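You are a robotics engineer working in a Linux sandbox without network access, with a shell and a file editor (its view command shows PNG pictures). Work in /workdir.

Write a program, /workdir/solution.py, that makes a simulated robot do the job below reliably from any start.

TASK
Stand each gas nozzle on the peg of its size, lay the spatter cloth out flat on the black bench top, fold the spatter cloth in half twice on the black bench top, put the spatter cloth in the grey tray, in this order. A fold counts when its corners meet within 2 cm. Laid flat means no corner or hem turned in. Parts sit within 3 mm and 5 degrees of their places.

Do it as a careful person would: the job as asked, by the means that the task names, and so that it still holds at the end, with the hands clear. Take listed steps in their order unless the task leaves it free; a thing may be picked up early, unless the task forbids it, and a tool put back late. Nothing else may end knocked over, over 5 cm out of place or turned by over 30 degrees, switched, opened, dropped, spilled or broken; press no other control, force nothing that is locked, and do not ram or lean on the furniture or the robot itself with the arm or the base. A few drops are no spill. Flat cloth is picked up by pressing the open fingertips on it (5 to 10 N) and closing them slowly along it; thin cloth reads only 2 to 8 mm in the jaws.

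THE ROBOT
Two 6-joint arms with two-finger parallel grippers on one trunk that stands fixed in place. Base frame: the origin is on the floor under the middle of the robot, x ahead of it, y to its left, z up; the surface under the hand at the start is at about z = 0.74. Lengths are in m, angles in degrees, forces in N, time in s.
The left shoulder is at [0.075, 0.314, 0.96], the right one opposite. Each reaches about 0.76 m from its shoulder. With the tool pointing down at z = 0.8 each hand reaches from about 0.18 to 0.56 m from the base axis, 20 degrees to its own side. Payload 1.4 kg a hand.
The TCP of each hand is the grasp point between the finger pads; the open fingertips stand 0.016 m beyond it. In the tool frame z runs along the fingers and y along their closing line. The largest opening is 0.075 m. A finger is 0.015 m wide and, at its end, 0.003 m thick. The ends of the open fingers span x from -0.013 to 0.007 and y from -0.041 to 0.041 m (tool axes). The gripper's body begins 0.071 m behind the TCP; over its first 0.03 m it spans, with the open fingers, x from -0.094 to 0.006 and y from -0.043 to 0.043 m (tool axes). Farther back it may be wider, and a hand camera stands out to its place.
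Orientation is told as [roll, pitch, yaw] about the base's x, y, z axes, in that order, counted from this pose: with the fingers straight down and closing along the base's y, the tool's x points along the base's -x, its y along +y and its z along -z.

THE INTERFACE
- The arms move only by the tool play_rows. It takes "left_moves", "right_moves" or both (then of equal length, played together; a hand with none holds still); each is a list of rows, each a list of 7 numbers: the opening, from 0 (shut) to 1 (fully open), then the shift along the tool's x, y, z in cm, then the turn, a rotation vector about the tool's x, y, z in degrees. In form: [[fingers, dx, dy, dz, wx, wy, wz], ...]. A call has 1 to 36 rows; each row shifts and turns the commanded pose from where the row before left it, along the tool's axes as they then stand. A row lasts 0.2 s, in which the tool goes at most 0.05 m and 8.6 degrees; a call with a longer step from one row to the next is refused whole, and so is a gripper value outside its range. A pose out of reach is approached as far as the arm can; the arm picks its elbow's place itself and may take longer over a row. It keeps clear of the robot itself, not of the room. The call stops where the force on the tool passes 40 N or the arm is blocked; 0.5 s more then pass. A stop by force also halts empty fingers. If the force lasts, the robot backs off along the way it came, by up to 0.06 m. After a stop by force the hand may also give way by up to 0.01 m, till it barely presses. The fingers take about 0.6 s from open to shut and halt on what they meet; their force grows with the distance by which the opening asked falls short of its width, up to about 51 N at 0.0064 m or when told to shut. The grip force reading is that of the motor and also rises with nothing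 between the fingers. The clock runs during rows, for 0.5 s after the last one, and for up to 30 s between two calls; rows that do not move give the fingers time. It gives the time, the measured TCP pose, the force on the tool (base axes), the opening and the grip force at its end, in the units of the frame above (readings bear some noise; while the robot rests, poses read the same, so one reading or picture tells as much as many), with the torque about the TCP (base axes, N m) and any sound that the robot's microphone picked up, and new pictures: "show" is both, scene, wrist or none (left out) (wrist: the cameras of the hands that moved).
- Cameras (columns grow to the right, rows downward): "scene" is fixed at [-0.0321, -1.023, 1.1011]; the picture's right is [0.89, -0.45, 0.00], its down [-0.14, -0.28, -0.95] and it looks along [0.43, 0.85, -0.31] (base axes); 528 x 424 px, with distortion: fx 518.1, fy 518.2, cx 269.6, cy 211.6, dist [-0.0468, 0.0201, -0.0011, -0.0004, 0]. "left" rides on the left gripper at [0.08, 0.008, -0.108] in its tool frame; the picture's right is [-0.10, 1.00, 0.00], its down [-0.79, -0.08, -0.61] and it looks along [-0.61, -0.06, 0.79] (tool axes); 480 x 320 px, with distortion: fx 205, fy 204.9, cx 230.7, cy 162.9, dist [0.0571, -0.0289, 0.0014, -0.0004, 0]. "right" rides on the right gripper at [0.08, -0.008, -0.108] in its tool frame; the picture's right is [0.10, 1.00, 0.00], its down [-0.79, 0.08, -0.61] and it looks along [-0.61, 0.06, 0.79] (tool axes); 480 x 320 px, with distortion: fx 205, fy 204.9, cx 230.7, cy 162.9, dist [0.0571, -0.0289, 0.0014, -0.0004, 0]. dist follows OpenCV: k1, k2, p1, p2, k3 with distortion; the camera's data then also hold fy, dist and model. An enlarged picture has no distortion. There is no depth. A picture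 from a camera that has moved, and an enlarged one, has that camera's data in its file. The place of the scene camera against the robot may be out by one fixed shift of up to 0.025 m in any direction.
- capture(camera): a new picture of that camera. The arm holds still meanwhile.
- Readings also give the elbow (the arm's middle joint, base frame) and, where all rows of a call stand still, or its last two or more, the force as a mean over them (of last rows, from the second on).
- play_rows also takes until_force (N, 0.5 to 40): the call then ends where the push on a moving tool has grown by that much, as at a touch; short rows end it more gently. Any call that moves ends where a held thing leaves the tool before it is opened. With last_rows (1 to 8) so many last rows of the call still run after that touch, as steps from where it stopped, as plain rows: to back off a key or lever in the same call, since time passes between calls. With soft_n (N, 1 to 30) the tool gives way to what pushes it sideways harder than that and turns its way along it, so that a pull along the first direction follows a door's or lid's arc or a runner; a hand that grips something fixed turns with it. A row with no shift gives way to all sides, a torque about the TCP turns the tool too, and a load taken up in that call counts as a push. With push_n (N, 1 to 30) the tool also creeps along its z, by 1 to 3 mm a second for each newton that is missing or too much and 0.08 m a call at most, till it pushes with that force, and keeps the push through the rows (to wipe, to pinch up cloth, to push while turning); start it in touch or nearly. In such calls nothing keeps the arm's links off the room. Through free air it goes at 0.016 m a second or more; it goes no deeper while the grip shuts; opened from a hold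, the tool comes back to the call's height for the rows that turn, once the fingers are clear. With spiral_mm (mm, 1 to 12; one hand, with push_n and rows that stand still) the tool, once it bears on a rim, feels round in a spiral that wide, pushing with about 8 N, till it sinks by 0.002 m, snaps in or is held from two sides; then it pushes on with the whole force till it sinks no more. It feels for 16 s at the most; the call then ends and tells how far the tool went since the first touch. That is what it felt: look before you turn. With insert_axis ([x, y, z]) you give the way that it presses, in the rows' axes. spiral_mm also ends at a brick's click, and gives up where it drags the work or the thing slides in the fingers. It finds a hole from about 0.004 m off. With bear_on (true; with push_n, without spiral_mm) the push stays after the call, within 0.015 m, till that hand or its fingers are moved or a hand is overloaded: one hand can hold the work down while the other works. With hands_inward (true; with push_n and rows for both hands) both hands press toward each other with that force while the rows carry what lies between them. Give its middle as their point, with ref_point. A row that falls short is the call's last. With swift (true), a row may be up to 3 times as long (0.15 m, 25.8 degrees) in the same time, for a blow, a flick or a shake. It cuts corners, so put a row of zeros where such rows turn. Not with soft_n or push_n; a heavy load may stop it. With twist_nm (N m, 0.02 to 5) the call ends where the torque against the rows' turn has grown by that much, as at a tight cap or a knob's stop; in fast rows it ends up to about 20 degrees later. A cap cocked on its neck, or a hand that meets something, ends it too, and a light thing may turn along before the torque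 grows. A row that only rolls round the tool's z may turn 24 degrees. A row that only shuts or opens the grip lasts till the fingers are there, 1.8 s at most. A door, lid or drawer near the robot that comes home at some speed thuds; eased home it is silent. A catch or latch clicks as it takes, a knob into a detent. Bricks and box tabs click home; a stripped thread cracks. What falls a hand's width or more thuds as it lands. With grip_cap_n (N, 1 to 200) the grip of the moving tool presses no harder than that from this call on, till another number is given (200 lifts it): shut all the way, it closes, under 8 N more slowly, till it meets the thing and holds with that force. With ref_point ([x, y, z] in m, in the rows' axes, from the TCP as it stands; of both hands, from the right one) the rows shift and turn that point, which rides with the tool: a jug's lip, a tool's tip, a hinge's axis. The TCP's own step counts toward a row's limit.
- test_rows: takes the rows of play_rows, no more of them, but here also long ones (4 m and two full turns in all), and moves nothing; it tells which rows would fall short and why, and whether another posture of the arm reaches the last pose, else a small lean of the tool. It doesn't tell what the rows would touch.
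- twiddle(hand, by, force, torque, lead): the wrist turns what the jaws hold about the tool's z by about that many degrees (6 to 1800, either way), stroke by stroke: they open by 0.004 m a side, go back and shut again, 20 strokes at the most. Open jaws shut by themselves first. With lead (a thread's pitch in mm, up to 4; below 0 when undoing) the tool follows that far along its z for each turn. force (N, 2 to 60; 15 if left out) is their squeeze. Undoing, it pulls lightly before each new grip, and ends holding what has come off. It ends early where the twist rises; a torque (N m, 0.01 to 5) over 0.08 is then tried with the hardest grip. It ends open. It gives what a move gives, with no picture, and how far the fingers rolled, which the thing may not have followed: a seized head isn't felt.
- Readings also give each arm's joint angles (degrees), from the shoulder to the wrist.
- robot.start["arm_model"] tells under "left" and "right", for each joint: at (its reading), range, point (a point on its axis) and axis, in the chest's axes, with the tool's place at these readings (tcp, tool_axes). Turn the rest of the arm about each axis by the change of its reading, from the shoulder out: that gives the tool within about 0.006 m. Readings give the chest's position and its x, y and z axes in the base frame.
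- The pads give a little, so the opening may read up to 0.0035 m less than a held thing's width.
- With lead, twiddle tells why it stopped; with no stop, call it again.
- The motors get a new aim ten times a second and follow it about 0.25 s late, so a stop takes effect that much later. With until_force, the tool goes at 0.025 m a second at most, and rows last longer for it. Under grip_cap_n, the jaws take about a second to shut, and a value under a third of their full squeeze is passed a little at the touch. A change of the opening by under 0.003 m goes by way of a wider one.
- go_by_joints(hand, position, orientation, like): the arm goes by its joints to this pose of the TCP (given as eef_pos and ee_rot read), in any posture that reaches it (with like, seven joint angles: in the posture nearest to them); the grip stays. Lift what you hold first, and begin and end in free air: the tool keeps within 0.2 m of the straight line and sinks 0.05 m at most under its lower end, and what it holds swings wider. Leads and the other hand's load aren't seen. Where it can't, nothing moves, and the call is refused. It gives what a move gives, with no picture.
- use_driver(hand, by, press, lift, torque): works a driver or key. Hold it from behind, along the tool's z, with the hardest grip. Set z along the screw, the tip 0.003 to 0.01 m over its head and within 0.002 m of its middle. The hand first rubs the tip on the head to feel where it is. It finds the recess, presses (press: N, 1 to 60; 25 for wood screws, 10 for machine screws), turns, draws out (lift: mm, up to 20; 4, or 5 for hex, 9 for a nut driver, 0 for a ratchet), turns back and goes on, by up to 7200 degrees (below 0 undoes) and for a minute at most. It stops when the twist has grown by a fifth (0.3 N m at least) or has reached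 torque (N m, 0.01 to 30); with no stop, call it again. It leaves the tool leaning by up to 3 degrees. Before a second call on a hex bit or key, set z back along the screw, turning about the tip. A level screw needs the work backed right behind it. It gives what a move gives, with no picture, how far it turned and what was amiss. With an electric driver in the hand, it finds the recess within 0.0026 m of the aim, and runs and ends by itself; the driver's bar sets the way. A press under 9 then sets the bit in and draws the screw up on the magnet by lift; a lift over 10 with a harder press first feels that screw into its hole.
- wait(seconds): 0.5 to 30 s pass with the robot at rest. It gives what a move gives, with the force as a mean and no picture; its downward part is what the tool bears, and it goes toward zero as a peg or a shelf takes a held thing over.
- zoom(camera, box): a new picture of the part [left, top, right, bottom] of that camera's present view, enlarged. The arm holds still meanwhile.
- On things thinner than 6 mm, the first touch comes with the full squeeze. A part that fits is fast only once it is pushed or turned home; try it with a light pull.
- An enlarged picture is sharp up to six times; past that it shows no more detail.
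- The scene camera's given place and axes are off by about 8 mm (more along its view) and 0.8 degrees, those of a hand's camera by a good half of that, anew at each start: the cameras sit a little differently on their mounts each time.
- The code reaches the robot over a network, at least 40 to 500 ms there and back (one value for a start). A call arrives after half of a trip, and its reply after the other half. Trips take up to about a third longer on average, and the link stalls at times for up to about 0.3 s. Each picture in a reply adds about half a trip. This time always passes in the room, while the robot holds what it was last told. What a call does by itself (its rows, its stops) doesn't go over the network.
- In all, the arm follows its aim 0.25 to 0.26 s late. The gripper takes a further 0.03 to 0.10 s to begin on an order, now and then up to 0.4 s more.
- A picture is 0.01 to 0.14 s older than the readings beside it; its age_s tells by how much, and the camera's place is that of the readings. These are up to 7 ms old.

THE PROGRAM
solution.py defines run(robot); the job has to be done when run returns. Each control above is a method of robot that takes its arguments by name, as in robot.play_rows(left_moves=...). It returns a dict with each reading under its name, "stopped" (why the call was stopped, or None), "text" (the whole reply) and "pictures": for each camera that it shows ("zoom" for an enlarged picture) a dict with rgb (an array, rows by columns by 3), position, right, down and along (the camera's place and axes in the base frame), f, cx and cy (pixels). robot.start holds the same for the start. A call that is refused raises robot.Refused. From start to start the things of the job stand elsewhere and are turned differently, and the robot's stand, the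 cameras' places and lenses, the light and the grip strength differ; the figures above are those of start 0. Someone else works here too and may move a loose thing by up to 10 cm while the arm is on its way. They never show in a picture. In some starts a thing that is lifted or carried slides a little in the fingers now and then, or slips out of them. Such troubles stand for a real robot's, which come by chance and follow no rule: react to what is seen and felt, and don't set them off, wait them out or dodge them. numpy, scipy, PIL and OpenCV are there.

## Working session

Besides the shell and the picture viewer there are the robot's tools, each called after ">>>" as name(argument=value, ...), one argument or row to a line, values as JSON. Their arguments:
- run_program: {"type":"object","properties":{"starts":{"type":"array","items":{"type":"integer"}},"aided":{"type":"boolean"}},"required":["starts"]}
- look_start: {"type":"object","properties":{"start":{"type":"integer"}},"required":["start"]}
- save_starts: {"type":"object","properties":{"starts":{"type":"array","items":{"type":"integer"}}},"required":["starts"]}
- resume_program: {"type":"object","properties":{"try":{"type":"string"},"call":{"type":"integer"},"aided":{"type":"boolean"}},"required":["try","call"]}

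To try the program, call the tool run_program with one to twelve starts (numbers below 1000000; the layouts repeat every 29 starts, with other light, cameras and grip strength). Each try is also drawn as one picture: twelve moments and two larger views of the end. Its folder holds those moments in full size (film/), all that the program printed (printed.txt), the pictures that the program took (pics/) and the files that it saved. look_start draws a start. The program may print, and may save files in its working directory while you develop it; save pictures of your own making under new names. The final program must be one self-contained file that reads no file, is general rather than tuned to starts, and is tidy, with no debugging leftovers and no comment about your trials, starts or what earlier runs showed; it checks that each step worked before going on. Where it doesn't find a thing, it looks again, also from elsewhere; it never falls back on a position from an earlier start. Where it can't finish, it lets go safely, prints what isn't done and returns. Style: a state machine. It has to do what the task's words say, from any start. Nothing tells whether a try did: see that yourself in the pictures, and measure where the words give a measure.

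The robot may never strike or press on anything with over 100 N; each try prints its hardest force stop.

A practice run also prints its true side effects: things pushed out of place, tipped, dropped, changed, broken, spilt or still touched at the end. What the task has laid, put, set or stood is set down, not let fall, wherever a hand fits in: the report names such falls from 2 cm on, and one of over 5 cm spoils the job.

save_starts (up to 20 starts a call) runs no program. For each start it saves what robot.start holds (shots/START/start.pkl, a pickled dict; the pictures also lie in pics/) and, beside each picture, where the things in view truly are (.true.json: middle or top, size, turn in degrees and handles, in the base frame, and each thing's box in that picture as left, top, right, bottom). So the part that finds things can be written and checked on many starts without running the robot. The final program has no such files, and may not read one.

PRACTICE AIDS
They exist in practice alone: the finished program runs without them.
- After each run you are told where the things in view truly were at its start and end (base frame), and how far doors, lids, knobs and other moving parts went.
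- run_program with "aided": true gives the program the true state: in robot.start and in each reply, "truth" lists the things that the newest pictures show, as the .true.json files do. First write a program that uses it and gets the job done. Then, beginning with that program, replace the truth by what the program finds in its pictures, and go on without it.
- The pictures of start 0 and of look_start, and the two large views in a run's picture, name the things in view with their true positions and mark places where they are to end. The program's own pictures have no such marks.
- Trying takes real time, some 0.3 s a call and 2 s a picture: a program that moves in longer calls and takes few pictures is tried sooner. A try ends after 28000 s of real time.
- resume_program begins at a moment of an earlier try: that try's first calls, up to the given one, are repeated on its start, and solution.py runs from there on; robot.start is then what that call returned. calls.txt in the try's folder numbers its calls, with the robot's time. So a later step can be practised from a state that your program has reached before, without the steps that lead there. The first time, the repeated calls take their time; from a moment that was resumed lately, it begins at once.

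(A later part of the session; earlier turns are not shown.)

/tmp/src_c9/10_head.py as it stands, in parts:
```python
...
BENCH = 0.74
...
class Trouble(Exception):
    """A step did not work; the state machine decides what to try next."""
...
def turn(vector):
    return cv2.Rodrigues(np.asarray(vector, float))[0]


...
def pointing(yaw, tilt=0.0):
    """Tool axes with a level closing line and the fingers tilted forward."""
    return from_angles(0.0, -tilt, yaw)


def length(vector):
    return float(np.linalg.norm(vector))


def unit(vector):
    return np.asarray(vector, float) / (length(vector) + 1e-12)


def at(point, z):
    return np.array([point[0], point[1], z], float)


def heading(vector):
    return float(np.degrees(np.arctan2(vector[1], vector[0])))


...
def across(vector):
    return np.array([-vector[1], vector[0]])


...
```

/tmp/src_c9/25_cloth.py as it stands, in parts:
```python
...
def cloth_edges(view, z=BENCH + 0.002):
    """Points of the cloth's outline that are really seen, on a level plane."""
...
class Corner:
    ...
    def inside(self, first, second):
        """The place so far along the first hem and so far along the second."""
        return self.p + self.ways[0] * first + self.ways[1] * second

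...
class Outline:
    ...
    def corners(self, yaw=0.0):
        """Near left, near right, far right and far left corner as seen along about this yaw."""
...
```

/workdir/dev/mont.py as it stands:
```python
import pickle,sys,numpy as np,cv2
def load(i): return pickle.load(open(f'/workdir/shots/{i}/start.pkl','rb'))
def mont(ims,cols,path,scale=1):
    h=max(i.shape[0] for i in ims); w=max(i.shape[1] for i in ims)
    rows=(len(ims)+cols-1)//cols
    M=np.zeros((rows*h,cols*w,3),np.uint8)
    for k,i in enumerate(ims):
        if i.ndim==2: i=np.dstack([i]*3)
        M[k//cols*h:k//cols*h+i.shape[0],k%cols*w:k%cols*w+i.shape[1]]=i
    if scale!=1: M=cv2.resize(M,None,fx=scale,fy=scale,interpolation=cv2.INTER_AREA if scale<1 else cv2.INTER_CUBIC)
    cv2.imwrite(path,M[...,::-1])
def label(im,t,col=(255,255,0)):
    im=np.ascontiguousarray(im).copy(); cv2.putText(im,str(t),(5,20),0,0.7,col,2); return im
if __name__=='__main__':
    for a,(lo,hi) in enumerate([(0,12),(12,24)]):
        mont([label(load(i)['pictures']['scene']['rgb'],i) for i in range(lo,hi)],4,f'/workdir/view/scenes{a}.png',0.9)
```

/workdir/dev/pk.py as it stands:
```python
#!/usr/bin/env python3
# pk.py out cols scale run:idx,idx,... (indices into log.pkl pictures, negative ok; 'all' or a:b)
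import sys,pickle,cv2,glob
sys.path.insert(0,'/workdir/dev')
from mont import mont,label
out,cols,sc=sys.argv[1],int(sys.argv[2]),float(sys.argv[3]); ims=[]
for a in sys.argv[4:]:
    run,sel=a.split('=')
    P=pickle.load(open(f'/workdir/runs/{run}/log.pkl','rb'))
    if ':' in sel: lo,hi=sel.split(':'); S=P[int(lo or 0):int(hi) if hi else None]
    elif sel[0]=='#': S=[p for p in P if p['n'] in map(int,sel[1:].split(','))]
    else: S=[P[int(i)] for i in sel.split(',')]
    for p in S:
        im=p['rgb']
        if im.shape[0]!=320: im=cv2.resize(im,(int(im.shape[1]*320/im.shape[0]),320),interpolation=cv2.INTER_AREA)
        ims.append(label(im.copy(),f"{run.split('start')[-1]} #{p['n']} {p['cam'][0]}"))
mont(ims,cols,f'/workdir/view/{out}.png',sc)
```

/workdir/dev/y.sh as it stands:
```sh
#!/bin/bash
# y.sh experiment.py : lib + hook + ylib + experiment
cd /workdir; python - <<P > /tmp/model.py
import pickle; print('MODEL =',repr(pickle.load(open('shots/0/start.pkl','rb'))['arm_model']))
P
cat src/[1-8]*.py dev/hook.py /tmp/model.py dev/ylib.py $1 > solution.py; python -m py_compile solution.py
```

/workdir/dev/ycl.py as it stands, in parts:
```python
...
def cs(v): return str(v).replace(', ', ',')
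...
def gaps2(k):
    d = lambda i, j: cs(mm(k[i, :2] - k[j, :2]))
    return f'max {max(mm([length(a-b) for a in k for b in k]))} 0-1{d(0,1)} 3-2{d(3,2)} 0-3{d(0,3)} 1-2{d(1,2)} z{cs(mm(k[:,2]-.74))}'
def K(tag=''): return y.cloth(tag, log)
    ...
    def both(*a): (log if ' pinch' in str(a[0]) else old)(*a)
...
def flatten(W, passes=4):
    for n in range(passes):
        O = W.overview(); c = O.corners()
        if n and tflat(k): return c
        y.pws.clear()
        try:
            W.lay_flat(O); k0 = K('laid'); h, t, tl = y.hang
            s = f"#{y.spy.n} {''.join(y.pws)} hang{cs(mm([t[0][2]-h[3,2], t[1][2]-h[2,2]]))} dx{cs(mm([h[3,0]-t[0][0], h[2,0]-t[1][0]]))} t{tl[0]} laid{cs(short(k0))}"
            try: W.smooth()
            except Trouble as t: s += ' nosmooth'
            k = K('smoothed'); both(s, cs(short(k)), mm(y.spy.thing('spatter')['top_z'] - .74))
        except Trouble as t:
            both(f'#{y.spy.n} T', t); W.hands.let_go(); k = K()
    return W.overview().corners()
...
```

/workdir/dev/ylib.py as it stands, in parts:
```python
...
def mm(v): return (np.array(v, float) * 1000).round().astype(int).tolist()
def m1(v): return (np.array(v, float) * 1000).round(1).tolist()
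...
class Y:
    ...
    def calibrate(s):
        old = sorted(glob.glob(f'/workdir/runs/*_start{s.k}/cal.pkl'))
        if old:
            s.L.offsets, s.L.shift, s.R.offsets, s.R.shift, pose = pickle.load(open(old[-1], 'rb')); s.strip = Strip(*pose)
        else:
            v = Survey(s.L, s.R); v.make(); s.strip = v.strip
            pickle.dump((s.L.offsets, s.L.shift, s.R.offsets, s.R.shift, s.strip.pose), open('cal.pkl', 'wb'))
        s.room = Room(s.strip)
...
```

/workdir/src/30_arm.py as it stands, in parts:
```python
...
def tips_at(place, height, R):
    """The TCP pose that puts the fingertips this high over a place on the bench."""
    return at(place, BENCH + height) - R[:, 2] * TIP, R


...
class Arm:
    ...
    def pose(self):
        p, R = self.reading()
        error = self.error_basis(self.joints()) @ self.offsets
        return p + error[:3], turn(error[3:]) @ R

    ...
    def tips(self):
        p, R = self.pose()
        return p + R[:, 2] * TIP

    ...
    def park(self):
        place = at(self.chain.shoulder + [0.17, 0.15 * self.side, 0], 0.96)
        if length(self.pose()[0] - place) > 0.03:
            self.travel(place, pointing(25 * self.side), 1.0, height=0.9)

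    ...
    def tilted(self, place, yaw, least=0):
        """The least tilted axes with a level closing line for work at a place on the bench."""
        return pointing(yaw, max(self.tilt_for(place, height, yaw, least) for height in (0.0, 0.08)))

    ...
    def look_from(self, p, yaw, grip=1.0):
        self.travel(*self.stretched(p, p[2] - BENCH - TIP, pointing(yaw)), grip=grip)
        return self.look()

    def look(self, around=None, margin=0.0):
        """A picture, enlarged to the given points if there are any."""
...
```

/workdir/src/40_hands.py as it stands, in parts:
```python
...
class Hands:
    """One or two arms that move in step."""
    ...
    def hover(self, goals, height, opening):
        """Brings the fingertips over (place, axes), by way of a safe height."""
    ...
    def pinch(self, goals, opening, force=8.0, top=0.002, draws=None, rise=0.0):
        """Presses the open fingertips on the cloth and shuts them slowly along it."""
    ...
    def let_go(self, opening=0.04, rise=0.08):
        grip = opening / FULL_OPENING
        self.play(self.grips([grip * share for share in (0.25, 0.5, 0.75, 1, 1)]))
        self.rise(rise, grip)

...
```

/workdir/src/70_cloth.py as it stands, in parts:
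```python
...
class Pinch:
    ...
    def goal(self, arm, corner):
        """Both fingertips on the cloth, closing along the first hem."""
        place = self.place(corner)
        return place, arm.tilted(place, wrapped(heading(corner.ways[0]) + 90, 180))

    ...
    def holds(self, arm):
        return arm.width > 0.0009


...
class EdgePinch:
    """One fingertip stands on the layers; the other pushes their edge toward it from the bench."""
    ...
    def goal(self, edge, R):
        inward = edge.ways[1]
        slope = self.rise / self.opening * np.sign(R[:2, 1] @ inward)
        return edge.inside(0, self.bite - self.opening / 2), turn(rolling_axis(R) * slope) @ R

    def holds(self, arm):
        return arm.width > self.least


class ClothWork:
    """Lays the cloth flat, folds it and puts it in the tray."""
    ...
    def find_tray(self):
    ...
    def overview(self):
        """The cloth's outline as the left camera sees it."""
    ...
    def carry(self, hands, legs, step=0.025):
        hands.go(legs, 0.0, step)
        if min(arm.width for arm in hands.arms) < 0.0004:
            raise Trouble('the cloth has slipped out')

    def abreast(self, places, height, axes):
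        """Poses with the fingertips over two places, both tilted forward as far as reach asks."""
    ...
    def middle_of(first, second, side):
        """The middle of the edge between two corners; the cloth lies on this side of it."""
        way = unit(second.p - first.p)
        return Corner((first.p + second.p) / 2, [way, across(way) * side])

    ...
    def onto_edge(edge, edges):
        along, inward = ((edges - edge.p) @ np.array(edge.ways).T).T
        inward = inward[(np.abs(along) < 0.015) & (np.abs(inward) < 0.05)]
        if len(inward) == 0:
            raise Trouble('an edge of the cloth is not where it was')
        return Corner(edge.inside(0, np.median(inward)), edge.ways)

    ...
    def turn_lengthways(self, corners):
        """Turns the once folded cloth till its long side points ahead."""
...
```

```bash
cd /workdir; grep -n "def fold_second" -B32 -A42 /tmp/src_c9/70_cloth.py | cut -c1-130; cat dev/y16.py; ls dev/
```

```text
284-        right.hover(goals[1:], 0.07, fold.opening)
285-        edge = self.onto_edge(middles[1], cloth_edges(self.look(self.right), BENCH + 0.008))
286-        self.note.append(length(edge.p - middles[1].p))
287-        places[1] = edge.inside(fold.lead, fold.inward[1])
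288-        right.pinch([(places[1], goals[1][1])], fold.opening, fold.force, fold.top)
289-        return places
290-
291-    def fold(self, corners, fold, end):
292-        """Lifts the cloth by the middles of two sides and lays it down toward the robot.
293-
294-        The hands come down along an arc, so that both halves trail behind the crease.
295-        """
296-        places = self.take_middles(corners, fold)
297-        span = length(self.left.tips()[:2] - self.right.tips()[:2]) + 0.004
298-        hang = (fold.length - fold.opening) / 2 + 0.002
299-        axes = [pointing(heading(places[1] - places[0]) + half, fold.tilt) for half in (0, 180)]
300-        self.carry(self.hands, [self.abreast(places, height, axes) for height in (0.07, hang + 0.03)], 0.02)
301-
302-        def leg(share, height):
303-            tilt = turn([0, -np.radians(fold.end_tilt * share), 0])
304-            return self.abreast([end + [(hang + 0.09) * (1 - share), arm.side * span / 2]
305-                                 for arm in self.arms], height,
306-                                [tilt @ pointing(-90 * arm.side, fold.tilt) for arm in self.arms])
307-
308-        self.carry(self.hands, [leg(0.0, hang + 0.03)], 0.02)
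309-        self.carry(self.hands, [leg(share, 0.012 + (hang - 0.012) * rise)
310-                                for share, rise in self.LAYING], 0.015)
311-        self.hands.let_go(0.025)
312-
313-    def fold_first(self, corners):
314-        self.fold(corners, self.FIRST_FOLD, np.array([max(0.28, self.near), self.middle]))
315-
316:    def fold_second(self, corners):
317-        self.fold(corners, self.SECOND_FOLD,
318-                  np.array([max(0.27, self.near), min(self.middle + 0.06, 0.06)]))
319-
320-    def turn_round(self, corners):
321-        """Turns the once folded cloth on the bench till its long side points ahead."""
322-        clearance = self.room.clearances()
323-        start = np.mean([corner.p for corner in corners], axis=0)
324-        start_yaw = heading(corners[1].p + corners[2].p - corners[0].p - corners[3].p)
325-
326-        def room(middle, yaw):
327-            return min(clearance(round_trip(rectangle(middle, yaw, LONG, SHORT / 2))).min(), 0.02)
328-
329-        ends = [(np.array([self.near - 0.015, y]) + direction(yaw) * LONG / 2, yaw)
330-                for y in self.middle + np.arange(-0.2, 0.15, 0.01) for yaw in range(-20, 6, 5)]
331-        end, end_yaw = max(ends, key=lambda o: room(*o) - 3e-4 * abs(o[1]) - 0.03 * abs(o[0][1]))
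332-        offsets = np.mgrid[-4:3, -4:9].reshape(2, -1).T * 0.01
333-        legs = []
334-        for share in np.linspace(0, 1, 7):
335-            middle, yaw = start + (end - start) * share, start_yaw + (end_yaw - start_yaw) * share
336-            if 0 < share < 1:
337-                middle = middle + max(offsets, key=lambda o: room(middle + o, yaw) - 0.3 * length(o))
338-            places = [middle - direction(yaw) * 0.125 * arm.side for arm in self.arms]
339-            axes = [arm.leaning(at(place, 0), pointing(yaw + 45 - 45 * arm.side), 20 * share)
340-                    for arm, place in zip(self.arms, places)]
341-            legs.append([(place, arm.stretched(place, 0.0, R)[1])
342-                         for arm, place, R in zip(self.arms, places, axes)])
343-        self.hands.slide(legs, 0.003)
344-
345-    # ---- into the tray
346-
347-    def packet(self, place):
348-        """The folded cloth's outline as the right camera sees it."""
349-        self.left.park()
350-        self.right.look_from(at(place - [0.05, 0.03], 0.95), 0, 0.0)
351-        outline = Outline([self.look(self.right)], BENCH + 0.005)
352-        if not outline.found:
353-            raise Trouble('the cloth is not to be seen')
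354-        return outline
355-
356-    def put_in_tray(self, corners):
357-        """Draws the folded cloth by the middle of its right side low over the tray's rim."""
358-        arm, tray, pinch = self.right, self.room.tray, self.PACKET
exec(open('/workdir/dev/y15.py').read())
def go(y):
    W = setup(y); c = W.overview().corners(); second(W, c)
ab.py
base.py
cal1.py
cal2.py
cal21.pkl
cal3.pkl
cal3.py
cal4.py
cal5.py
cal6.py
cal7.py
cal8.py
cal9.py
cals
crop.py
e1.py
e2.py
e3.py
fit0.py
hook.py
last.sh
lg.py
lib.py
m.py
mont.py
off.py
pk.py
plot.py
sel.py
st1.py
st2.py
summ.py
tr.py
var
var_y10.txt
var_y10b.txt
var_y11.txt
var_y12.txt
var_y13.txt
var_y14.txt
var_y15.txt
vis.py
x.sh
x1.py
x10.py
x11.py
x12.py
x13.py
x14.py
x15.py
x16.py
x2.py
x3.py
x4.py
x5.py
x6.py
x7.py
x8.py
x9.py
xlib.py
y.sh
y1.py
y10.py
y11.py
y12.py
y13.py
y14.py
y15.py
y16.py
y2.py
y3.py
y4.py
y5.py
y6.py
y7.py
y8.py
y9.py
ycl.py
ylib.py
```

```bash
cd /workdir; sed -n 1,32p /tmp/src_c9/70_cloth.py | cut -c1-130; grep -n "FIRST_FOLD =" -A4 /tmp/src_c9/70_cloth.py; sed -n 255,284p /tmp/src_c9/70_cloth.py; for f in dev/var_y1[0-2]*.txt; do echo $f; cat $f | head -5; done; ls runs | tail -40 | tr '\n' ' '; head -c 1500 dev/y10.py
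```

```text
# ---------------------------------------------------------------- working the cloth

class Pinch:
    """How a corner is taken: the jaws' opening and where they are set against its hems."""

    def __init__(self, opening, along, inward, layers=1):
        self.opening, self.along, self.inward, self.layers = opening, along, inward, layers
        self.top = 0.0015 * layers

    def place(self, corner):
        return corner.inside(self.along, self.inward)

    def goal(self, arm, corner):
        """Both fingertips on the cloth, closing along the first hem."""
        place = self.place(corner)
        return place, arm.tilted(place, wrapped(heading(corner.ways[0]) + 90, 180))

    def find(self, view, guess):
        return guess.on_outline(cloth_edges(view, BENCH + self.top), 0.05)

    def holds(self, arm):
        return arm.width > 0.0009


class FlapPinch(Pinch):
    """For a corner that lies on top of other cloth."""

    def find(self, view, guess):
        return guess.on_cloth(view)

65:    FIRST_FOLD = Fold(SHORT, 1, 0.045, (0.02, 0.02), 0.004, 0)
66-    SECOND_FOLD = Fold(LONG, 2, 0.075, (0.024, 0.013), 0.006, 25)
67-    LAYING = [(0.12, 0.99), (0.32, 0.88), (0.56, 0.65), (0.8, 0.28), (1.0, 0.0)]
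68-    PACKET = EdgePinch(0.052, 0.035, layers=4)
69-

    def imbalance(self, arm, ends, fold):
        """How much longer the near half of the held side is than the far half, or None."""
        edges, tips = cloth_edges(self.look(arm), BENCH + fold.top), arm.tips()[:2]
        guesses = [Corner(end.p + unit(tips - end.p) * fold.opening * 0.7, end.ways) for end in ends]
        near, far = (guess.on_outline(edges, 0.05, (0.008, 0.05)) for guess in guesses)
        if near is None or far is None:
            return None
        return length(near.p - tips) - length(far.p - tips)

    def take_middles(self, corners, fold):
        """Pinches up a ridge at the middle of each side; gives the places."""
        sides, middles = self.measure_sides(corners, fold)
        places = [edge.inside(fold.lead, inward) for edge, inward in zip(middles, fold.inward)]
        yaws = [heading(edge.ways[1]) for edge in middles]
        goals = [(place, arm.tilted(place, yaw)) for arm, place, yaw in zip(self.arms, places, yaws)]
        if not fold.tilt:
            self.hands.hover(goals, 0.06, fold.opening)
            self.hands.pinch(goals, fold.opening, fold.force, fold.top)
            self.carry(self.hands, [[tips_at(place, fold.peek, R) for place, R in goals]], 0.015)
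            self.note = [self.imbalance(arm, sides[arm], fold) for arm in self.arms]
            return places
        left, right = Hands(self.left), Hands(self.right)
        right.hover([(middles[1].inside(0, -0.05), pointing(yaws[1], 20))], 0.1, fold.opening)
        left.hover(goals[:1], 0.06, fold.opening)
        left.pinch(goals[:1], fold.opening, fold.force, fold.top)
        self.carry(left, [[tips_at(places[0], 0.05, goals[0][1])]], 0.015)
        self.note = [self.imbalance(self.left, sides[self.left], fold)]
        self.carry(left, [[tips_at(places[0], 0.025, pointing(yaws[0], 40))]], 0.015)
        right.hover(goals[1:], 0.07, fold.opening)
dev/var_y10.txt
1dev/var_y10b.txt
2dev/var_y11.txt
1dev/var_y12.txt
1052_start24 053_start24 054_start24 055_start24 056_start24 057_start24 058_start24 059_start24 060_start24 061_start24 062_start24 063_start24 064_start24 065_start24 066_start24 067_start24 068_start1 068_start10 068_start14 068_start16 068_start17 068_start2 068_start20 068_start21 068_start3 068_start5 068_start6 068_start9 069_start1 069_start10 069_start14 069_start16 069_start17 069_start2 069_start20 069_start21 069_start3 069_start5 069_start6 069_start9 exec(open('/workdir/dev/ycl.py').read())
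def variant(tag, options):
    f = f'/workdir/dev/var_{tag}.txt'; n = int(open(f).read()) if os.path.exists(f) else 0
    open(f, 'w').write(str(n + 1)); both('variant', options[n % len(options)]); return options[n % len(options)]
def edge_take(W, arm, edge, pinch, z):
    hands = Hands(arm)
    for attempt in range(3):
        R = arm.tilted(edge.p, heading(edge.ways[0]))
        hands.hover([pinch.goal(edge, R)], 0.075, pinch.opening)
        edge = W.onto_edge(edge, cloth_edges(W.look(arm, [at(edge.p, BENCH)], 0.07), BENCH + z))
        hands.pinch([pinch.goal(edge, R)], pinch.opening, 8.0 + attempt, pinch.top)
        if pinch.holds(arm): return edge, R
        hands.let_go(pinch.opening, 0.04)
    raise Trouble('no hold')
def go(y):
    h, apex, share = variant('y10b', [(.055, 0, .5), (.055, .13, .5)])
    y.calibrate(); W = ClothWork(y.L, y.R, y.room); arm = y.L; H = Hands(arm)
    c = W.overview().corners()
    edge = W.middle_of(c[0], c[3], -1); goal = W.middle_of(c[1], c[2], 1); way = unit(goal.p - edge.p); total = length(goal.p - edge.p)
    pinch = EdgePinch(.04, .032, 2); pinch.holds = lambda a: a.width > .003
    edge, R = edge_take(W, arm, edge, pinch, .003); arm.look(); both('gripped', gaps(K()))
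    t0 = arm.tips()[:2]; P = lambda s, z: [arm.stretched(t0 + way * s, z, R)]
    H.go([P(.005, .02), P(.04, h)], 0, .015); arm.look(); K('up')
    end = total - 2 * pinch.bite + .012 + .008
    if apex: H.go([P(.1, .85 * apex),
```

```bash
cd /workdir; cat > dev/y17.py <<'E'
exec(open('/workdir/dev/ycl.py').read())
def variant(tag, options):
    f = f'/workdir/dev/var_{tag}.txt'; n = int(open(f).read()) if os.path.exists(f) else 0
    open(f, 'w').write(str(n + 1)); both('variant', options[n % len(options)]); return options[n % len(options)]
def edge_take(W, arm, edge, pinch, R, z):
    hands = Hands(arm)
    for attempt in range(2):
        hands.hover([pinch.goal(edge, R)], 0.075, pinch.opening)
        edge = W.onto_edge(edge, cloth_edges(W.look(arm, [at(edge.p, BENCH)], 0.07), BENCH + z))
        hands.pinch([pinch.goal(edge, R)], pinch.opening, 9.0, pinch.top, [edge.ways[1] * .9], pinch.rise)
        both(' took', arm.name, m1(arm.width), mm(arm.tips()[:2] - edge.p))
        if pinch.holds(arm): return edge
        hands.let_go(pinch.opening, 0.04)
    raise Trouble('no hold')
def shot(tag, arms=()):
    k = K(tag); both(f'#{y.spy.n}', tag, cs(mm(k - [0, 0, .74])))
    for a in arms: a.look()
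    return k
def go(y):
    y.pws = []; y.calibrate(); W = ClothWork(y.L, y.R, y.room); c = W.overview().corners(); shot('start')
    near, far = W.middle_of(c[0], c[1], 1), W.middle_of(c[2], c[3], 1)
    both(mm(near.p), mm(far.p), W.middle)
    F, N = (y.L, y.R) if far.p[1] > 0 else (y.R, y.L)
    axes = lambda a, t=15: pointing(-90 * a.side, t)
    if N is y.L: y.L.park()
    edge_take(W, F, far, W.END, axes(F), .003); F.look([F.tips()], .09)
    edge_take(W, N, near, EdgePinch(.045, .028, .004, .002), axes(N), .008); shot('pinched', W.arms)
    t = [a.tips()[:2] for a in W.arms]; Rs = [a.pose()[1] for a in W.arms]
    leg = lambda dy, h: [tips_at(p + [0, dy], h, R) for p, R in zip(t, Rs)]
    hang = .215
    W.carry(W.hands, [leg(0, .08)], .02); shot('up8', W.arms)
    W.carry(W.hands, [leg(0, hang + .035)], .02); shot('hang', W.arms)
    W.carry(W.hands, [leg(.14, hang + .035)], .02); shot('back')
    legs = [leg(.14 - (hang + .09) * s, .014 + (hang - .014) * r) for s, r in W.LAYING]
    W.carry(W.hands, legs[:3], .015); shot('mid')
    W.carry(W.hands, legs[3:], .015); shot('down', W.arms)
    W.hands.let_go(.03); k = shot('free', W.arms); both(gaps2(k))
    y.L.park(); y.R.look_from(at(k[:, :2].mean(0) - [.1, .1], .95), 0, 0); shot('end')
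E
dev/y.sh dev/y17.py
```

```text
(no output)
```

>>> resume_program(
  try="044_start24",
  call=90,
  aided=true,
)

```text
start 24: the program ran to its end; ended at 206 s after 23 calls; force stops 0; side effects: spatter cloth is still touched; picture: runs/070_start24/film.png
truly, at the start (base frame, m): ten millimetre gas nozzle middle [0.445, 0.476, 0.756], turned -54.0 degrees; thirteen millimetre gas nozzle middle [0.465, 0.385, 0.758], turned 42.0 degrees; sixteen millimetre gas nozzle middle [0.304, 0.328, 0.759], turned -142.0 degrees; nineteen millimetre gas nozzle middle [0.616, 0.382, 0.761], turned 107.0 degrees; twenty-two millimetre gas nozzle middle [0.546, 0.419, 0.762], turned 110.0 degrees; twenty-five millimetre gas nozzle middle [0.381, 0.366, 0.763], turned -153.0 degrees; spatter cloth middle [0.501, -0.042, 0.745], its own corners [[0.464, -0.07, 0.744], [0.352, -0.252, 0.741], [0.384, -0.123, 0.742], [0.686, 0.163, 0.765]], 52% lying open; black bench top top [0.6, -0.03, 0.74], turned -90.0 degrees; grey tray top [0.484, -0.429, 0.744], turned -70.0 degrees; grey tray middle [0.484, -0.429, 0.757], turned -70.0 degrees; wide bush middle [0.445, 0.79, 0.757], turned -90.0 degrees
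truly, at the end (base frame, m): ten millimetre gas nozzle middle [0.445, 0.476, 0.756], turned -54.0 degrees; thirteen millimetre gas nozzle middle [0.465, 0.385, 0.758], turned 42.0 degrees; sixteen millimetre gas nozzle middle [0.304, 0.328, 0.759], turned -142.0 degrees; nineteen millimetre gas nozzle middle [0.616, 0.382, 0.761], turned 107.0 degrees; twenty-two millimetre gas nozzle middle [0.546, 0.419, 0.762], turned 110.0 degrees; twenty-five millimetre gas nozzle middle [0.381, 0.366, 0.763], turned -153.0 degrees; spatter cloth middle [0.39, -0.012, 0.743], its own corners [[0.454, 0.215, 0.741], [0.483, -0.208, 0.741], [0.49, -0.215, 0.743], [0.468, 0.2, 0.741]], 49% lying open; black bench top top [0.6, -0.03, 0.74], turned -90.0 degrees; grey tray top [0.484, -0.429, 0.744], turned -70.0 degrees; grey tray middle [0.484, -0.429, 0.757], turned -70.0 degrees
#7 start [[451,219,1],[459,-222,1],[465,-230,3],[464,207,1]]
[291, -19] [464, -17] -0.019874976097482455
#19 pinch [('r', 2.9)]
 took right 2.9 [-34, 1]
#23 TROUBLE the hands do not get to their places
real 54
```

```bash
cd /workdir; tail -12 runs/070_start24/log.txt | cut -c1-260; ls runs/070_start24/film | tail -3
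```

```text
    ~~~~~~~~~^^^^^^^^^^^^^^^^^^^^^^^^^^^^^^^^^^^^^^^^^^^^^^^^^^^^^^^^^^^^^^
  File "solution.py", line 2092, in edge_take
    hands.hover([pinch.goal(edge, R)], 0.075, pinch.opening)
    ~~~~~~~~~~~^^^^^^^^^^^^^^^^^^^^^^^^^^^^^^^^^^^^^^^^^^^^^
  File "solution.py", line 1106, in hover
    self.go(legs + [ends], opening / FULL_OPENING, 0.045)
    ~~~~~~~^^^^^^^^^^^^^^^^^^^^^^^^^^^^^^^^^^^^^^^^^^^^^^
  File "solution.py", line 1096, in go
    raise Trouble('the hands do not get to their places')
<run_path>.Trouble: the hands do not get to their places

real 54
09_205s.png
10_205s.png
11_206s.png
```

View /workdir/runs/070_start24/film.png

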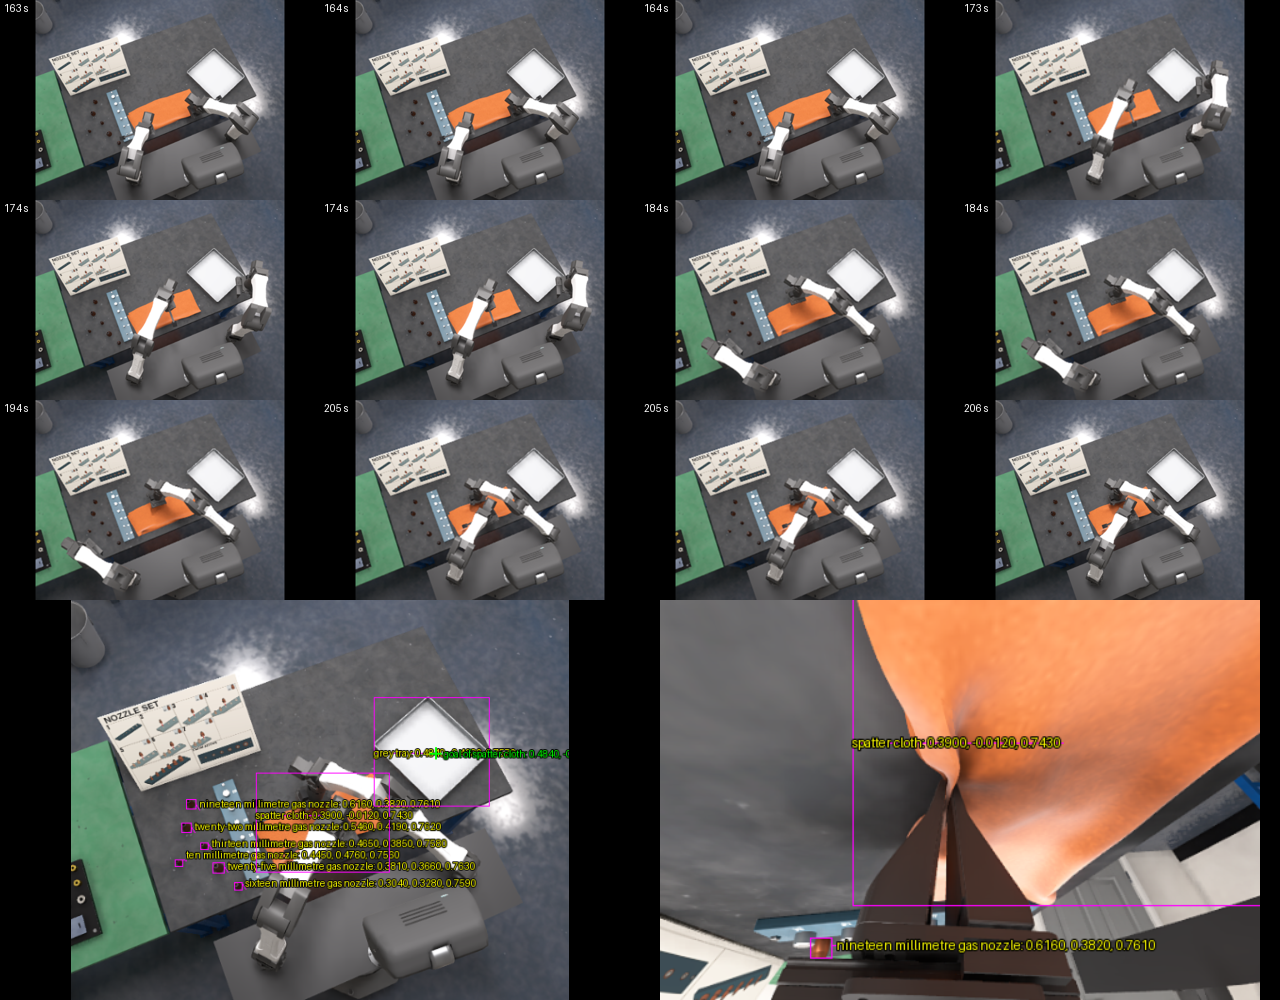

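```bash
cd /workdir; grep -E "^#(19|2[0-3]) " runs/070_start24/log.txt | cut -c1-420; tail -5 runs/070_start24/calls.txt | cut -c1-300
```

```text
#19 t=199.4 play_rows {'right_moves': 3} | r [0.4434, -0.0117, 0.7622] [7.7, -16.1, 87.7] F[1.0, 0.2, 1.6] w0.0029 11.1
#19 pinch [('r', 2.9)]
#20 t=199.4 zoom {'camera': 'right', 'box': [33, 19, 422, 278]}
#21 t=204.1 play_rows {'left_moves': 18} | l [0.3047, 0.0276, 0.8781] [4.5, -13.8, -83.1] F[-0.6, 2.3, -0.5] w0.0449 0.1 {'left hand out of reach, approached as far as the arm can': 'row 17 (row 17: the arm would meet the other arm; short by 0.018 m and 5.0 degrees)'}
#22 t=205.2 play_rows {'left_moves': 2} | l [0.3047, 0.0275, 0.8782] [4.5, -13.8, -83.1] F[-0.9, 2.2, 0.2] w0.0449 0.1 {'left hand out of reach, approached as far as the arm can': 'row 1 (row 1: the arm would meet the other arm; short by 0.03 m and 2.0 degrees)'}
#23 t=206.3 play_rows {'left_moves': 2} | l [0.3042, 0.0275, 0.8776] [4.4, -13.7, -83.2] F[-1.1, 0.9, -0.2] w0.0449 0.1 {'left hand out of reach, approached as far as the arm can': 'row 1 (row 1: the arm would meet the other arm; short by 0.03 m and 2.0 degrees)'}
#23 TROUBLE the hands do not get to their places
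109 199.4 s play_rows
110 199.7 s zoom
111 204.1 s play_rows
112 205.2 s play_rows
113 206.3 s play_rows
```

```bash
cd /workdir; python - <<'E'
s=open('dev/y17.py').read()
s=s[:s.index('def go(y)')]+'''
def midfold(W, c, yaw, mode):
    L, R = W.arms; way = unit(c[2].p + c[3].p - c[0].p - c[1].p); yaw = heading(way)
    hems, crease = W.middle_of(c[0], c[3], -1), W.middle_of(c[1], c[2], 1)
    y.R.park()
    edge_take(W, L, hems, W.END, L.tilted(hems.p, yaw), .003); L.look([L.tips()], .09)
    if mode == 'edge':
        edge_take(W, R, crease, EdgePinch(.04, .024, .005, .002), R.tilted(crease.p, yaw), .008)
    else:
        H = Hands(R); ax = pointing(yaw + 90, 33); H.hover([(crease.inside(0, .0), ax)], .06, .045)
        crease = W.onto_edge(crease, cloth_edges(W.look(R, [at(crease.p, BENCH)], 0.07), BENCH + .008))
        H.pinch([(crease.inside(0, .013), ax)], .045, 8.0, .004); both(' took right', m1(R.width))
    shot('pinched', W.arms)
    t = [a.tips()[:2] for a in W.arms]; Rs = [a.pose()[1] for a in W.arms]; hang = .215; mid = np.mean(t, 0)
    end = np.array([.29, mid[1]]); back = turn([0, 0, -np.radians(yaw)])
    def leg(place, h, rot=np.eye(3), tilt=0):
        return W.abreast([place + (rot @ at(p - mid, 0))[:2] for p in t], h, [turn([0, -np.radians(tilt), 0]) @ rot @ R for R in Rs])
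    W.carry(W.hands, [leg(mid, .08)], .02); shot('up8', W.arms)
    W.carry(W.hands, [leg(mid, hang + .035)], .02); shot('hang', W.arms)
    W.carry(W.hands, [leg(end + [hang + .07, 0], hang + .035, back)], .02); shot('back')
    legs = [leg(end + [(hang + .07) * (1 - s), 0], .014 + (hang - .014) * r, back, 15 * s) for s, r in W.LAYING]
    W.carry(W.hands, legs[:3], .015); shot('mid')
    W.carry(W.hands, legs[3:], .015); shot('down', W.arms)
    W.hands.let_go(.03); k = shot('free', W.arms); both(gaps2(k))
    y.L.park(); y.R.look_from(at(k[:, :2].mean(0) - [.2, .0], .95), 0, 0); shot('end')
def go(y):
    y.pws = []; y.calibrate(); W = ClothWork(y.L, y.R, y.room); W.find_tray(); c = W.overview().corners()
    end = W.turn_lengthways(c); shot('turned')
    c = W.overview().corners(end[1]); midfold(W, c, end[1], 'ridge')
'''
open('dev/y17.py','w').write(s)
E
dev/y.sh dev/y17.py
```

```text
(no output)
```

>>> resume_program(
  try="044_start24",
  call=90,
  aided=true,
)

```text
start 24: the program ran to its end; ended at 272 s after 65 calls; force stops 0; side effects: spatter cloth is still touched; picture: runs/071_start24/film.png
truly, at the start (base frame, m): ten millimetre gas nozzle middle [0.445, 0.476, 0.756], turned -54.0 degrees; thirteen millimetre gas nozzle middle [0.465, 0.385, 0.758], turned 42.0 degrees; sixteen millimetre gas nozzle middle [0.304, 0.328, 0.759], turned -142.0 degrees; nineteen millimetre gas nozzle middle [0.616, 0.382, 0.761], turned 107.0 degrees; twenty-two millimetre gas nozzle middle [0.546, 0.419, 0.762], turned 110.0 degrees; twenty-five millimetre gas nozzle middle [0.381, 0.366, 0.763], turned -153.0 degrees; spatter cloth middle [0.501, -0.042, 0.745], its own corners [[0.464, -0.07, 0.744], [0.352, -0.252, 0.741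], [0.384, -0.123, 0.742], [0.686, 0.163, 0.765]], 52% lying open; black bench top top [0.6, -0.03, 0.74], turned -90.0 degrees; grey tray top [0.484, -0.429, 0.744], turned -70.0 degrees; grey tray middle [0.484, -0.429, 0.757], turned -70.0 degrees; wide bush middle [0.445, 0.79, 0.757], turned -90.0 degrees
truly, at the end (base frame, m): ten millimetre gas nozzle middle [0.445, 0.476, 0.756], turned -54.0 degrees; thirteen millimetre gas nozzle middle [0.465, 0.385, 0.758], turned 42.0 degrees; sixteen millimetre gas nozzle middle [0.304, 0.328, 0.759], turned -142.0 degrees; nineteen millimetre gas nozzle middle [0.616, 0.382, 0.761], turned 107.0 degrees; twenty-two millimetre gas nozzle middle [0.546, 0.419, 0.762], turned 110.0 degrees; twenty-five millimetre gas nozzle middle [0.381, 0.366, 0.763], turned -153.0 degrees; spatter cloth middle [0.522, 0.007, 0.751], its own corners [[0.317, 0.122, 0.741], [0.738, 0.043, 0.743], [0.725, 0.072, 0.741], [0.36, 0.14, 0.741]], 50% lying open; black bench top top [0.6, -0.03, 0.74], turned -90.0 degrees; grey tray top [0.484, -0.429, 0.744], turned -70.0 degrees; grey tray middle [0.484, -0.429, 0.757], turned -70.0 degrees; nozzle leaflet middle [0.811, 0.309, 0.873], turned -92.0 degrees
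#21 turned [[310,116,1],[743,35,1],[754,40,3],[325,126,1]]
#44 pinch [('l', 2.2)]
 took left 2.2 [-8, -36]
#61 pinch [('r', 0.0)]
 took right 0.0
#62 pinched [[317,122,1],[739,43,1],[749,48,3],[335,133,1]]
#65 TROUBLE the cloth has slipped out
real 163
```

```bash
cd /workdir; grep -E "^#(4[4-9]|5[0-9]|6[0-5]) " runs/071_start24/log.txt | cut -c1-300 | awk 'NR<9||NR>15'; python dev/pk.py a 3 1 071_start24=-7:
```

```text
#44 t=238.3 play_rows {'left_moves': 3} | l [0.5276, 0.061, 0.7595] [-8.8, -14.0, -6.7] F[2.4, -0.2, 2.7] w0.0022 50.2
#44 pinch [('l', 2.2)]
#45 t=238.3 zoom {'camera': 'left', 'box': [43, 27, 413, 274]}
#46 t=243.5 play_rows {'right_moves': 18} | r [0.5208, -0.0934, 0.8314] [-1.2, -34.6, 78.0] F[-2.9, -0.6, 0.9] w0.0449 0.0
#47 t=243.5 zoom {'camera': 'right', 'box': [108, 0, 371, 175]}
#48 t=245.1 play_rows {'right_moves': 1} | r [0.5176, -0.0885, 0.8029] [0.2, -34.1, 77.4] F[-2.5, -1.1, 0.6] w0.0449 0.0
#49 t=246.3 play_rows {'right_moves': 2} | r [0.5209, -0.0862, 0.7785] [0.1, -34.2, 77.5] F[0.3, -0.4, -0.1] w0.0449 0.1
#50 t=247.5 play_rows {'right_moves': 1} | r [0.518, -0.087, 0.7739] [0.1, -34.0, 77.5] F[2.4, 0.1, 0.0] w0.0449 0.1
#58 t=261.7 play_rows {'right_moves': 12} | r [0.5183, -0.089, 0.7603] [-0.5, -33.7, 77.7] F[-0.4, -0.1, 0.4] w0.0264 0.1 {'stopped': 'stopped in row 4 (right hand): the held thing left the tool; the commanded pose is now the measured one', 'stopped in row 4 (right hand)': 'the held thing left the t
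#59 t=263.4 play_rows {'right_moves': 4} | r [0.5169, -0.092, 0.7573] [-0.1, -32.8, 77.1] F[-1.3, 0.7, 7.2] w0.0264 0.1
#60 t=266.4 play_rows {'right_moves': 8} | r [0.517, -0.0933, 0.7575] [-0.1, -32.5, 76.9] F[-1.1, -0.7, 7.2] w0.0 38.6
#61 t=267.9 play_rows {'right_moves': 3} | r [0.5168, -0.0914, 0.7597] [-0.1, -32.7, 77.2] F[0.2, -0.8, -0.2] w0.0 38.5
#61 pinch [('r', 0.0)]
#62 t=267.9 capture {'camera': 'scene'}
#62 pinched sides [429, 11, 423, 21] c0 [317, 122, 1] 0.5 23
#62 pinched [[317,122,1],[739,43,1],[749,48,3],[335,133,1]]
#63 t=267.9 capture {'camera': 'left'}
#64 t=267.9 capture {'camera': 'right'}
#65 t=271.3 play_rows {'left_moves': 5, 'right_moves': 5} | l [0.5252, 0.0627, 0.8264] [-8.4, -12.9, -6.8] F[-0.7, 0.4, -2.1] w0.0022 49.9 | r [0.5117, -0.0944, 0.8284] [1.0, -32.2, 76.5] F[-2.0, -0.1, -0.9] w0.0 38.9
#65 TROUBLE the cloth has slipped out
```

View /workdir/view/a.png

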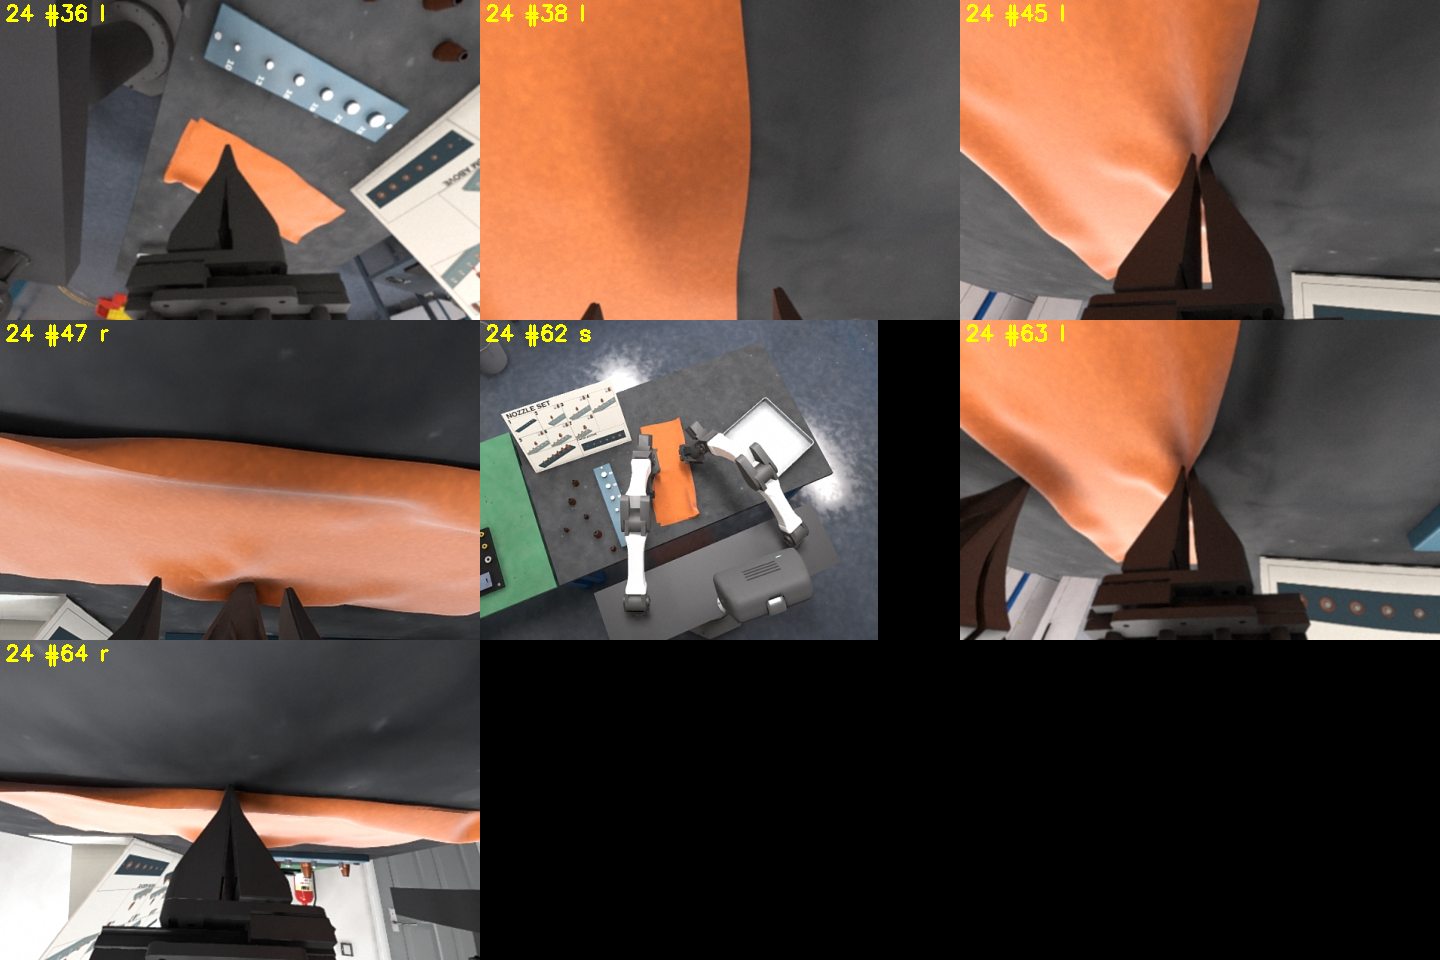

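```bash
cd /workdir; python - <<'E'
s=open('dev/y17.py').read()
s=s.replace('''    edge_take(W, L, hems, W.END, L.tilted(hems.p, yaw), .003); L.look([L.tips()], .09)
''','''    H = Hands(L)
    for attempt in range(3):
        hems = edge_take(W, L, hems, HEMS, L.tilted(hems.p, yaw), .003); k0 = K(); p, Rl = L.tips()[:2], L.pose()[1]
        H.go([[tips_at(p, .06, Rl)]], 0, .015); k1 = shot('peek', [L])
        if length(k1[0] - k0[0]) + length(k1[1] - k0[1]) > .012: H.go([[tips_at(p + across(way) * .01, .025, Rl)]], 0, .015); break
        H.go([[tips_at(p - across(way) * .005, .012, Rl)]], 0, .015); H.let_go(.03, .06)
''')
s=s[:s.index('def go(y)')]+'''
HEMS = EdgePinch(.045, .034, .0025, .0009)
def go(y):
    y.pws = []; y.calibrate(); W = ClothWork(y.L, y.R, y.room)
    c = W.overview().corners(-10); midfold(W, c, -10, 'edge')
'''
open('dev/y17.py','w').write(s)
E
dev/y.sh dev/y17.py; sed -n '108,116p' runs/071_start24/calls.txt | tr '\n' ';'
```

```text
108 199.1 s play_rows;109 200.5 s play_rows;110 202.4 s play_rows;111 202.7 s capture;112 204.2 s play_rows;113 208.1 s play_rows;114 210.0 s play_rows;115 211.0 s play_rows;116 211.3 s capture;
```

>>> resume_program(
  try="071_start24",
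  call=111,
  aided=true,
)

```text
start 24: the program ran to its end; ended at 337 s after 93 calls; force stops 0; side effects: spatter cloth is still touched; picture: runs/072_start24/film.png
truly, at the start (base frame, m): ten millimetre gas nozzle middle [0.445, 0.476, 0.756], turned -54.0 degrees; thirteen millimetre gas nozzle middle [0.465, 0.385, 0.758], turned 42.0 degrees; sixteen millimetre gas nozzle middle [0.304, 0.328, 0.759], turned -142.0 degrees; nineteen millimetre gas nozzle middle [0.616, 0.382, 0.761], turned 107.0 degrees; twenty-two millimetre gas nozzle middle [0.546, 0.419, 0.762], turned 110.0 degrees; twenty-five millimetre gas nozzle middle [0.381, 0.366, 0.763], turned -153.0 degrees; spatter cloth middle [0.501, -0.042, 0.745], its own corners [[0.464, -0.07, 0.744], [0.352, -0.252, 0.741], [0.384, -0.123, 0.742], [0.686, 0.163, 0.765]], 52% lying open; black bench top top [0.6, -0.03, 0.74], turned -90.0 degrees; grey tray top [0.484, -0.429, 0.744], turned -70.0 degrees; grey tray middle [0.484, -0.429, 0.757], turned -70.0 degrees; wide bush middle [0.445, 0.79, 0.757], turned -90.0 degrees
truly, at the end (base frame, m): ten millimetre gas nozzle middle [0.445, 0.476, 0.756], turned -54.0 degrees; thirteen millimetre gas nozzle middle [0.465, 0.385, 0.758], turned 42.0 degrees; sixteen millimetre gas nozzle middle [0.304, 0.328, 0.759], turned -142.0 degrees; nineteen millimetre gas nozzle middle [0.616, 0.382, 0.761], turned 107.0 degrees; twenty-two millimetre gas nozzle middle [0.546, 0.419, 0.762], turned 110.0 degrees; twenty-five millimetre gas nozzle middle [0.381, 0.366, 0.763], turned -153.0 degrees; spatter cloth middle [0.534, 0.033, 0.754], its own corners [[0.317, 0.127, 0.741], [0.742, 0.041, 0.742], [0.74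, 0.073, 0.741], [0.384, 0.161, 0.741]], 46% lying open; black bench top top [0.6, -0.03, 0.74], turned -90.0 degrees; grey tray top [0.484, -0.429, 0.744], turned -70.0 degrees; nozzle leaflet middle [0.811, 0.309, 0.873], turned -92.0 degrees; grey tray middle [0.484, -0.429, 0.757], turned -70.0 degrees
#24 pinch [('l', 2.4)]
 took left 2.4 [-5, -25]
#27 peek [[315,125,1],[739,43,4],[719,77,1],[339,139,1]]
#39 pinch [('l', 2.4)]
 took left 2.4 [-3, -29]
#42 peek [[323,138,1],[742,43,4],[723,77,1],[379,159,1]]
#55 pinch [('l', 3.6)]
 took left 3.6 [-7, -27]
#58 peek [[333,146,1],[725,60,2],[712,90,1],[403,162,1]]
#72 pinch [('r', 0.0)]
 took right 0.0 [-2, 14]
#89 pinch [('r', 2.2)]
 took right 2.2 [10, 19]
#90 pinched [[314,139,1],[745,54,2],[740,86,1],[384,168,1]]
#93 TROUBLE the cloth has slipped out
real 284
```

```bash
cd /workdir; python dev/pk.py a 4 .8 072_start24=-21:
```

```text
(no output)
```

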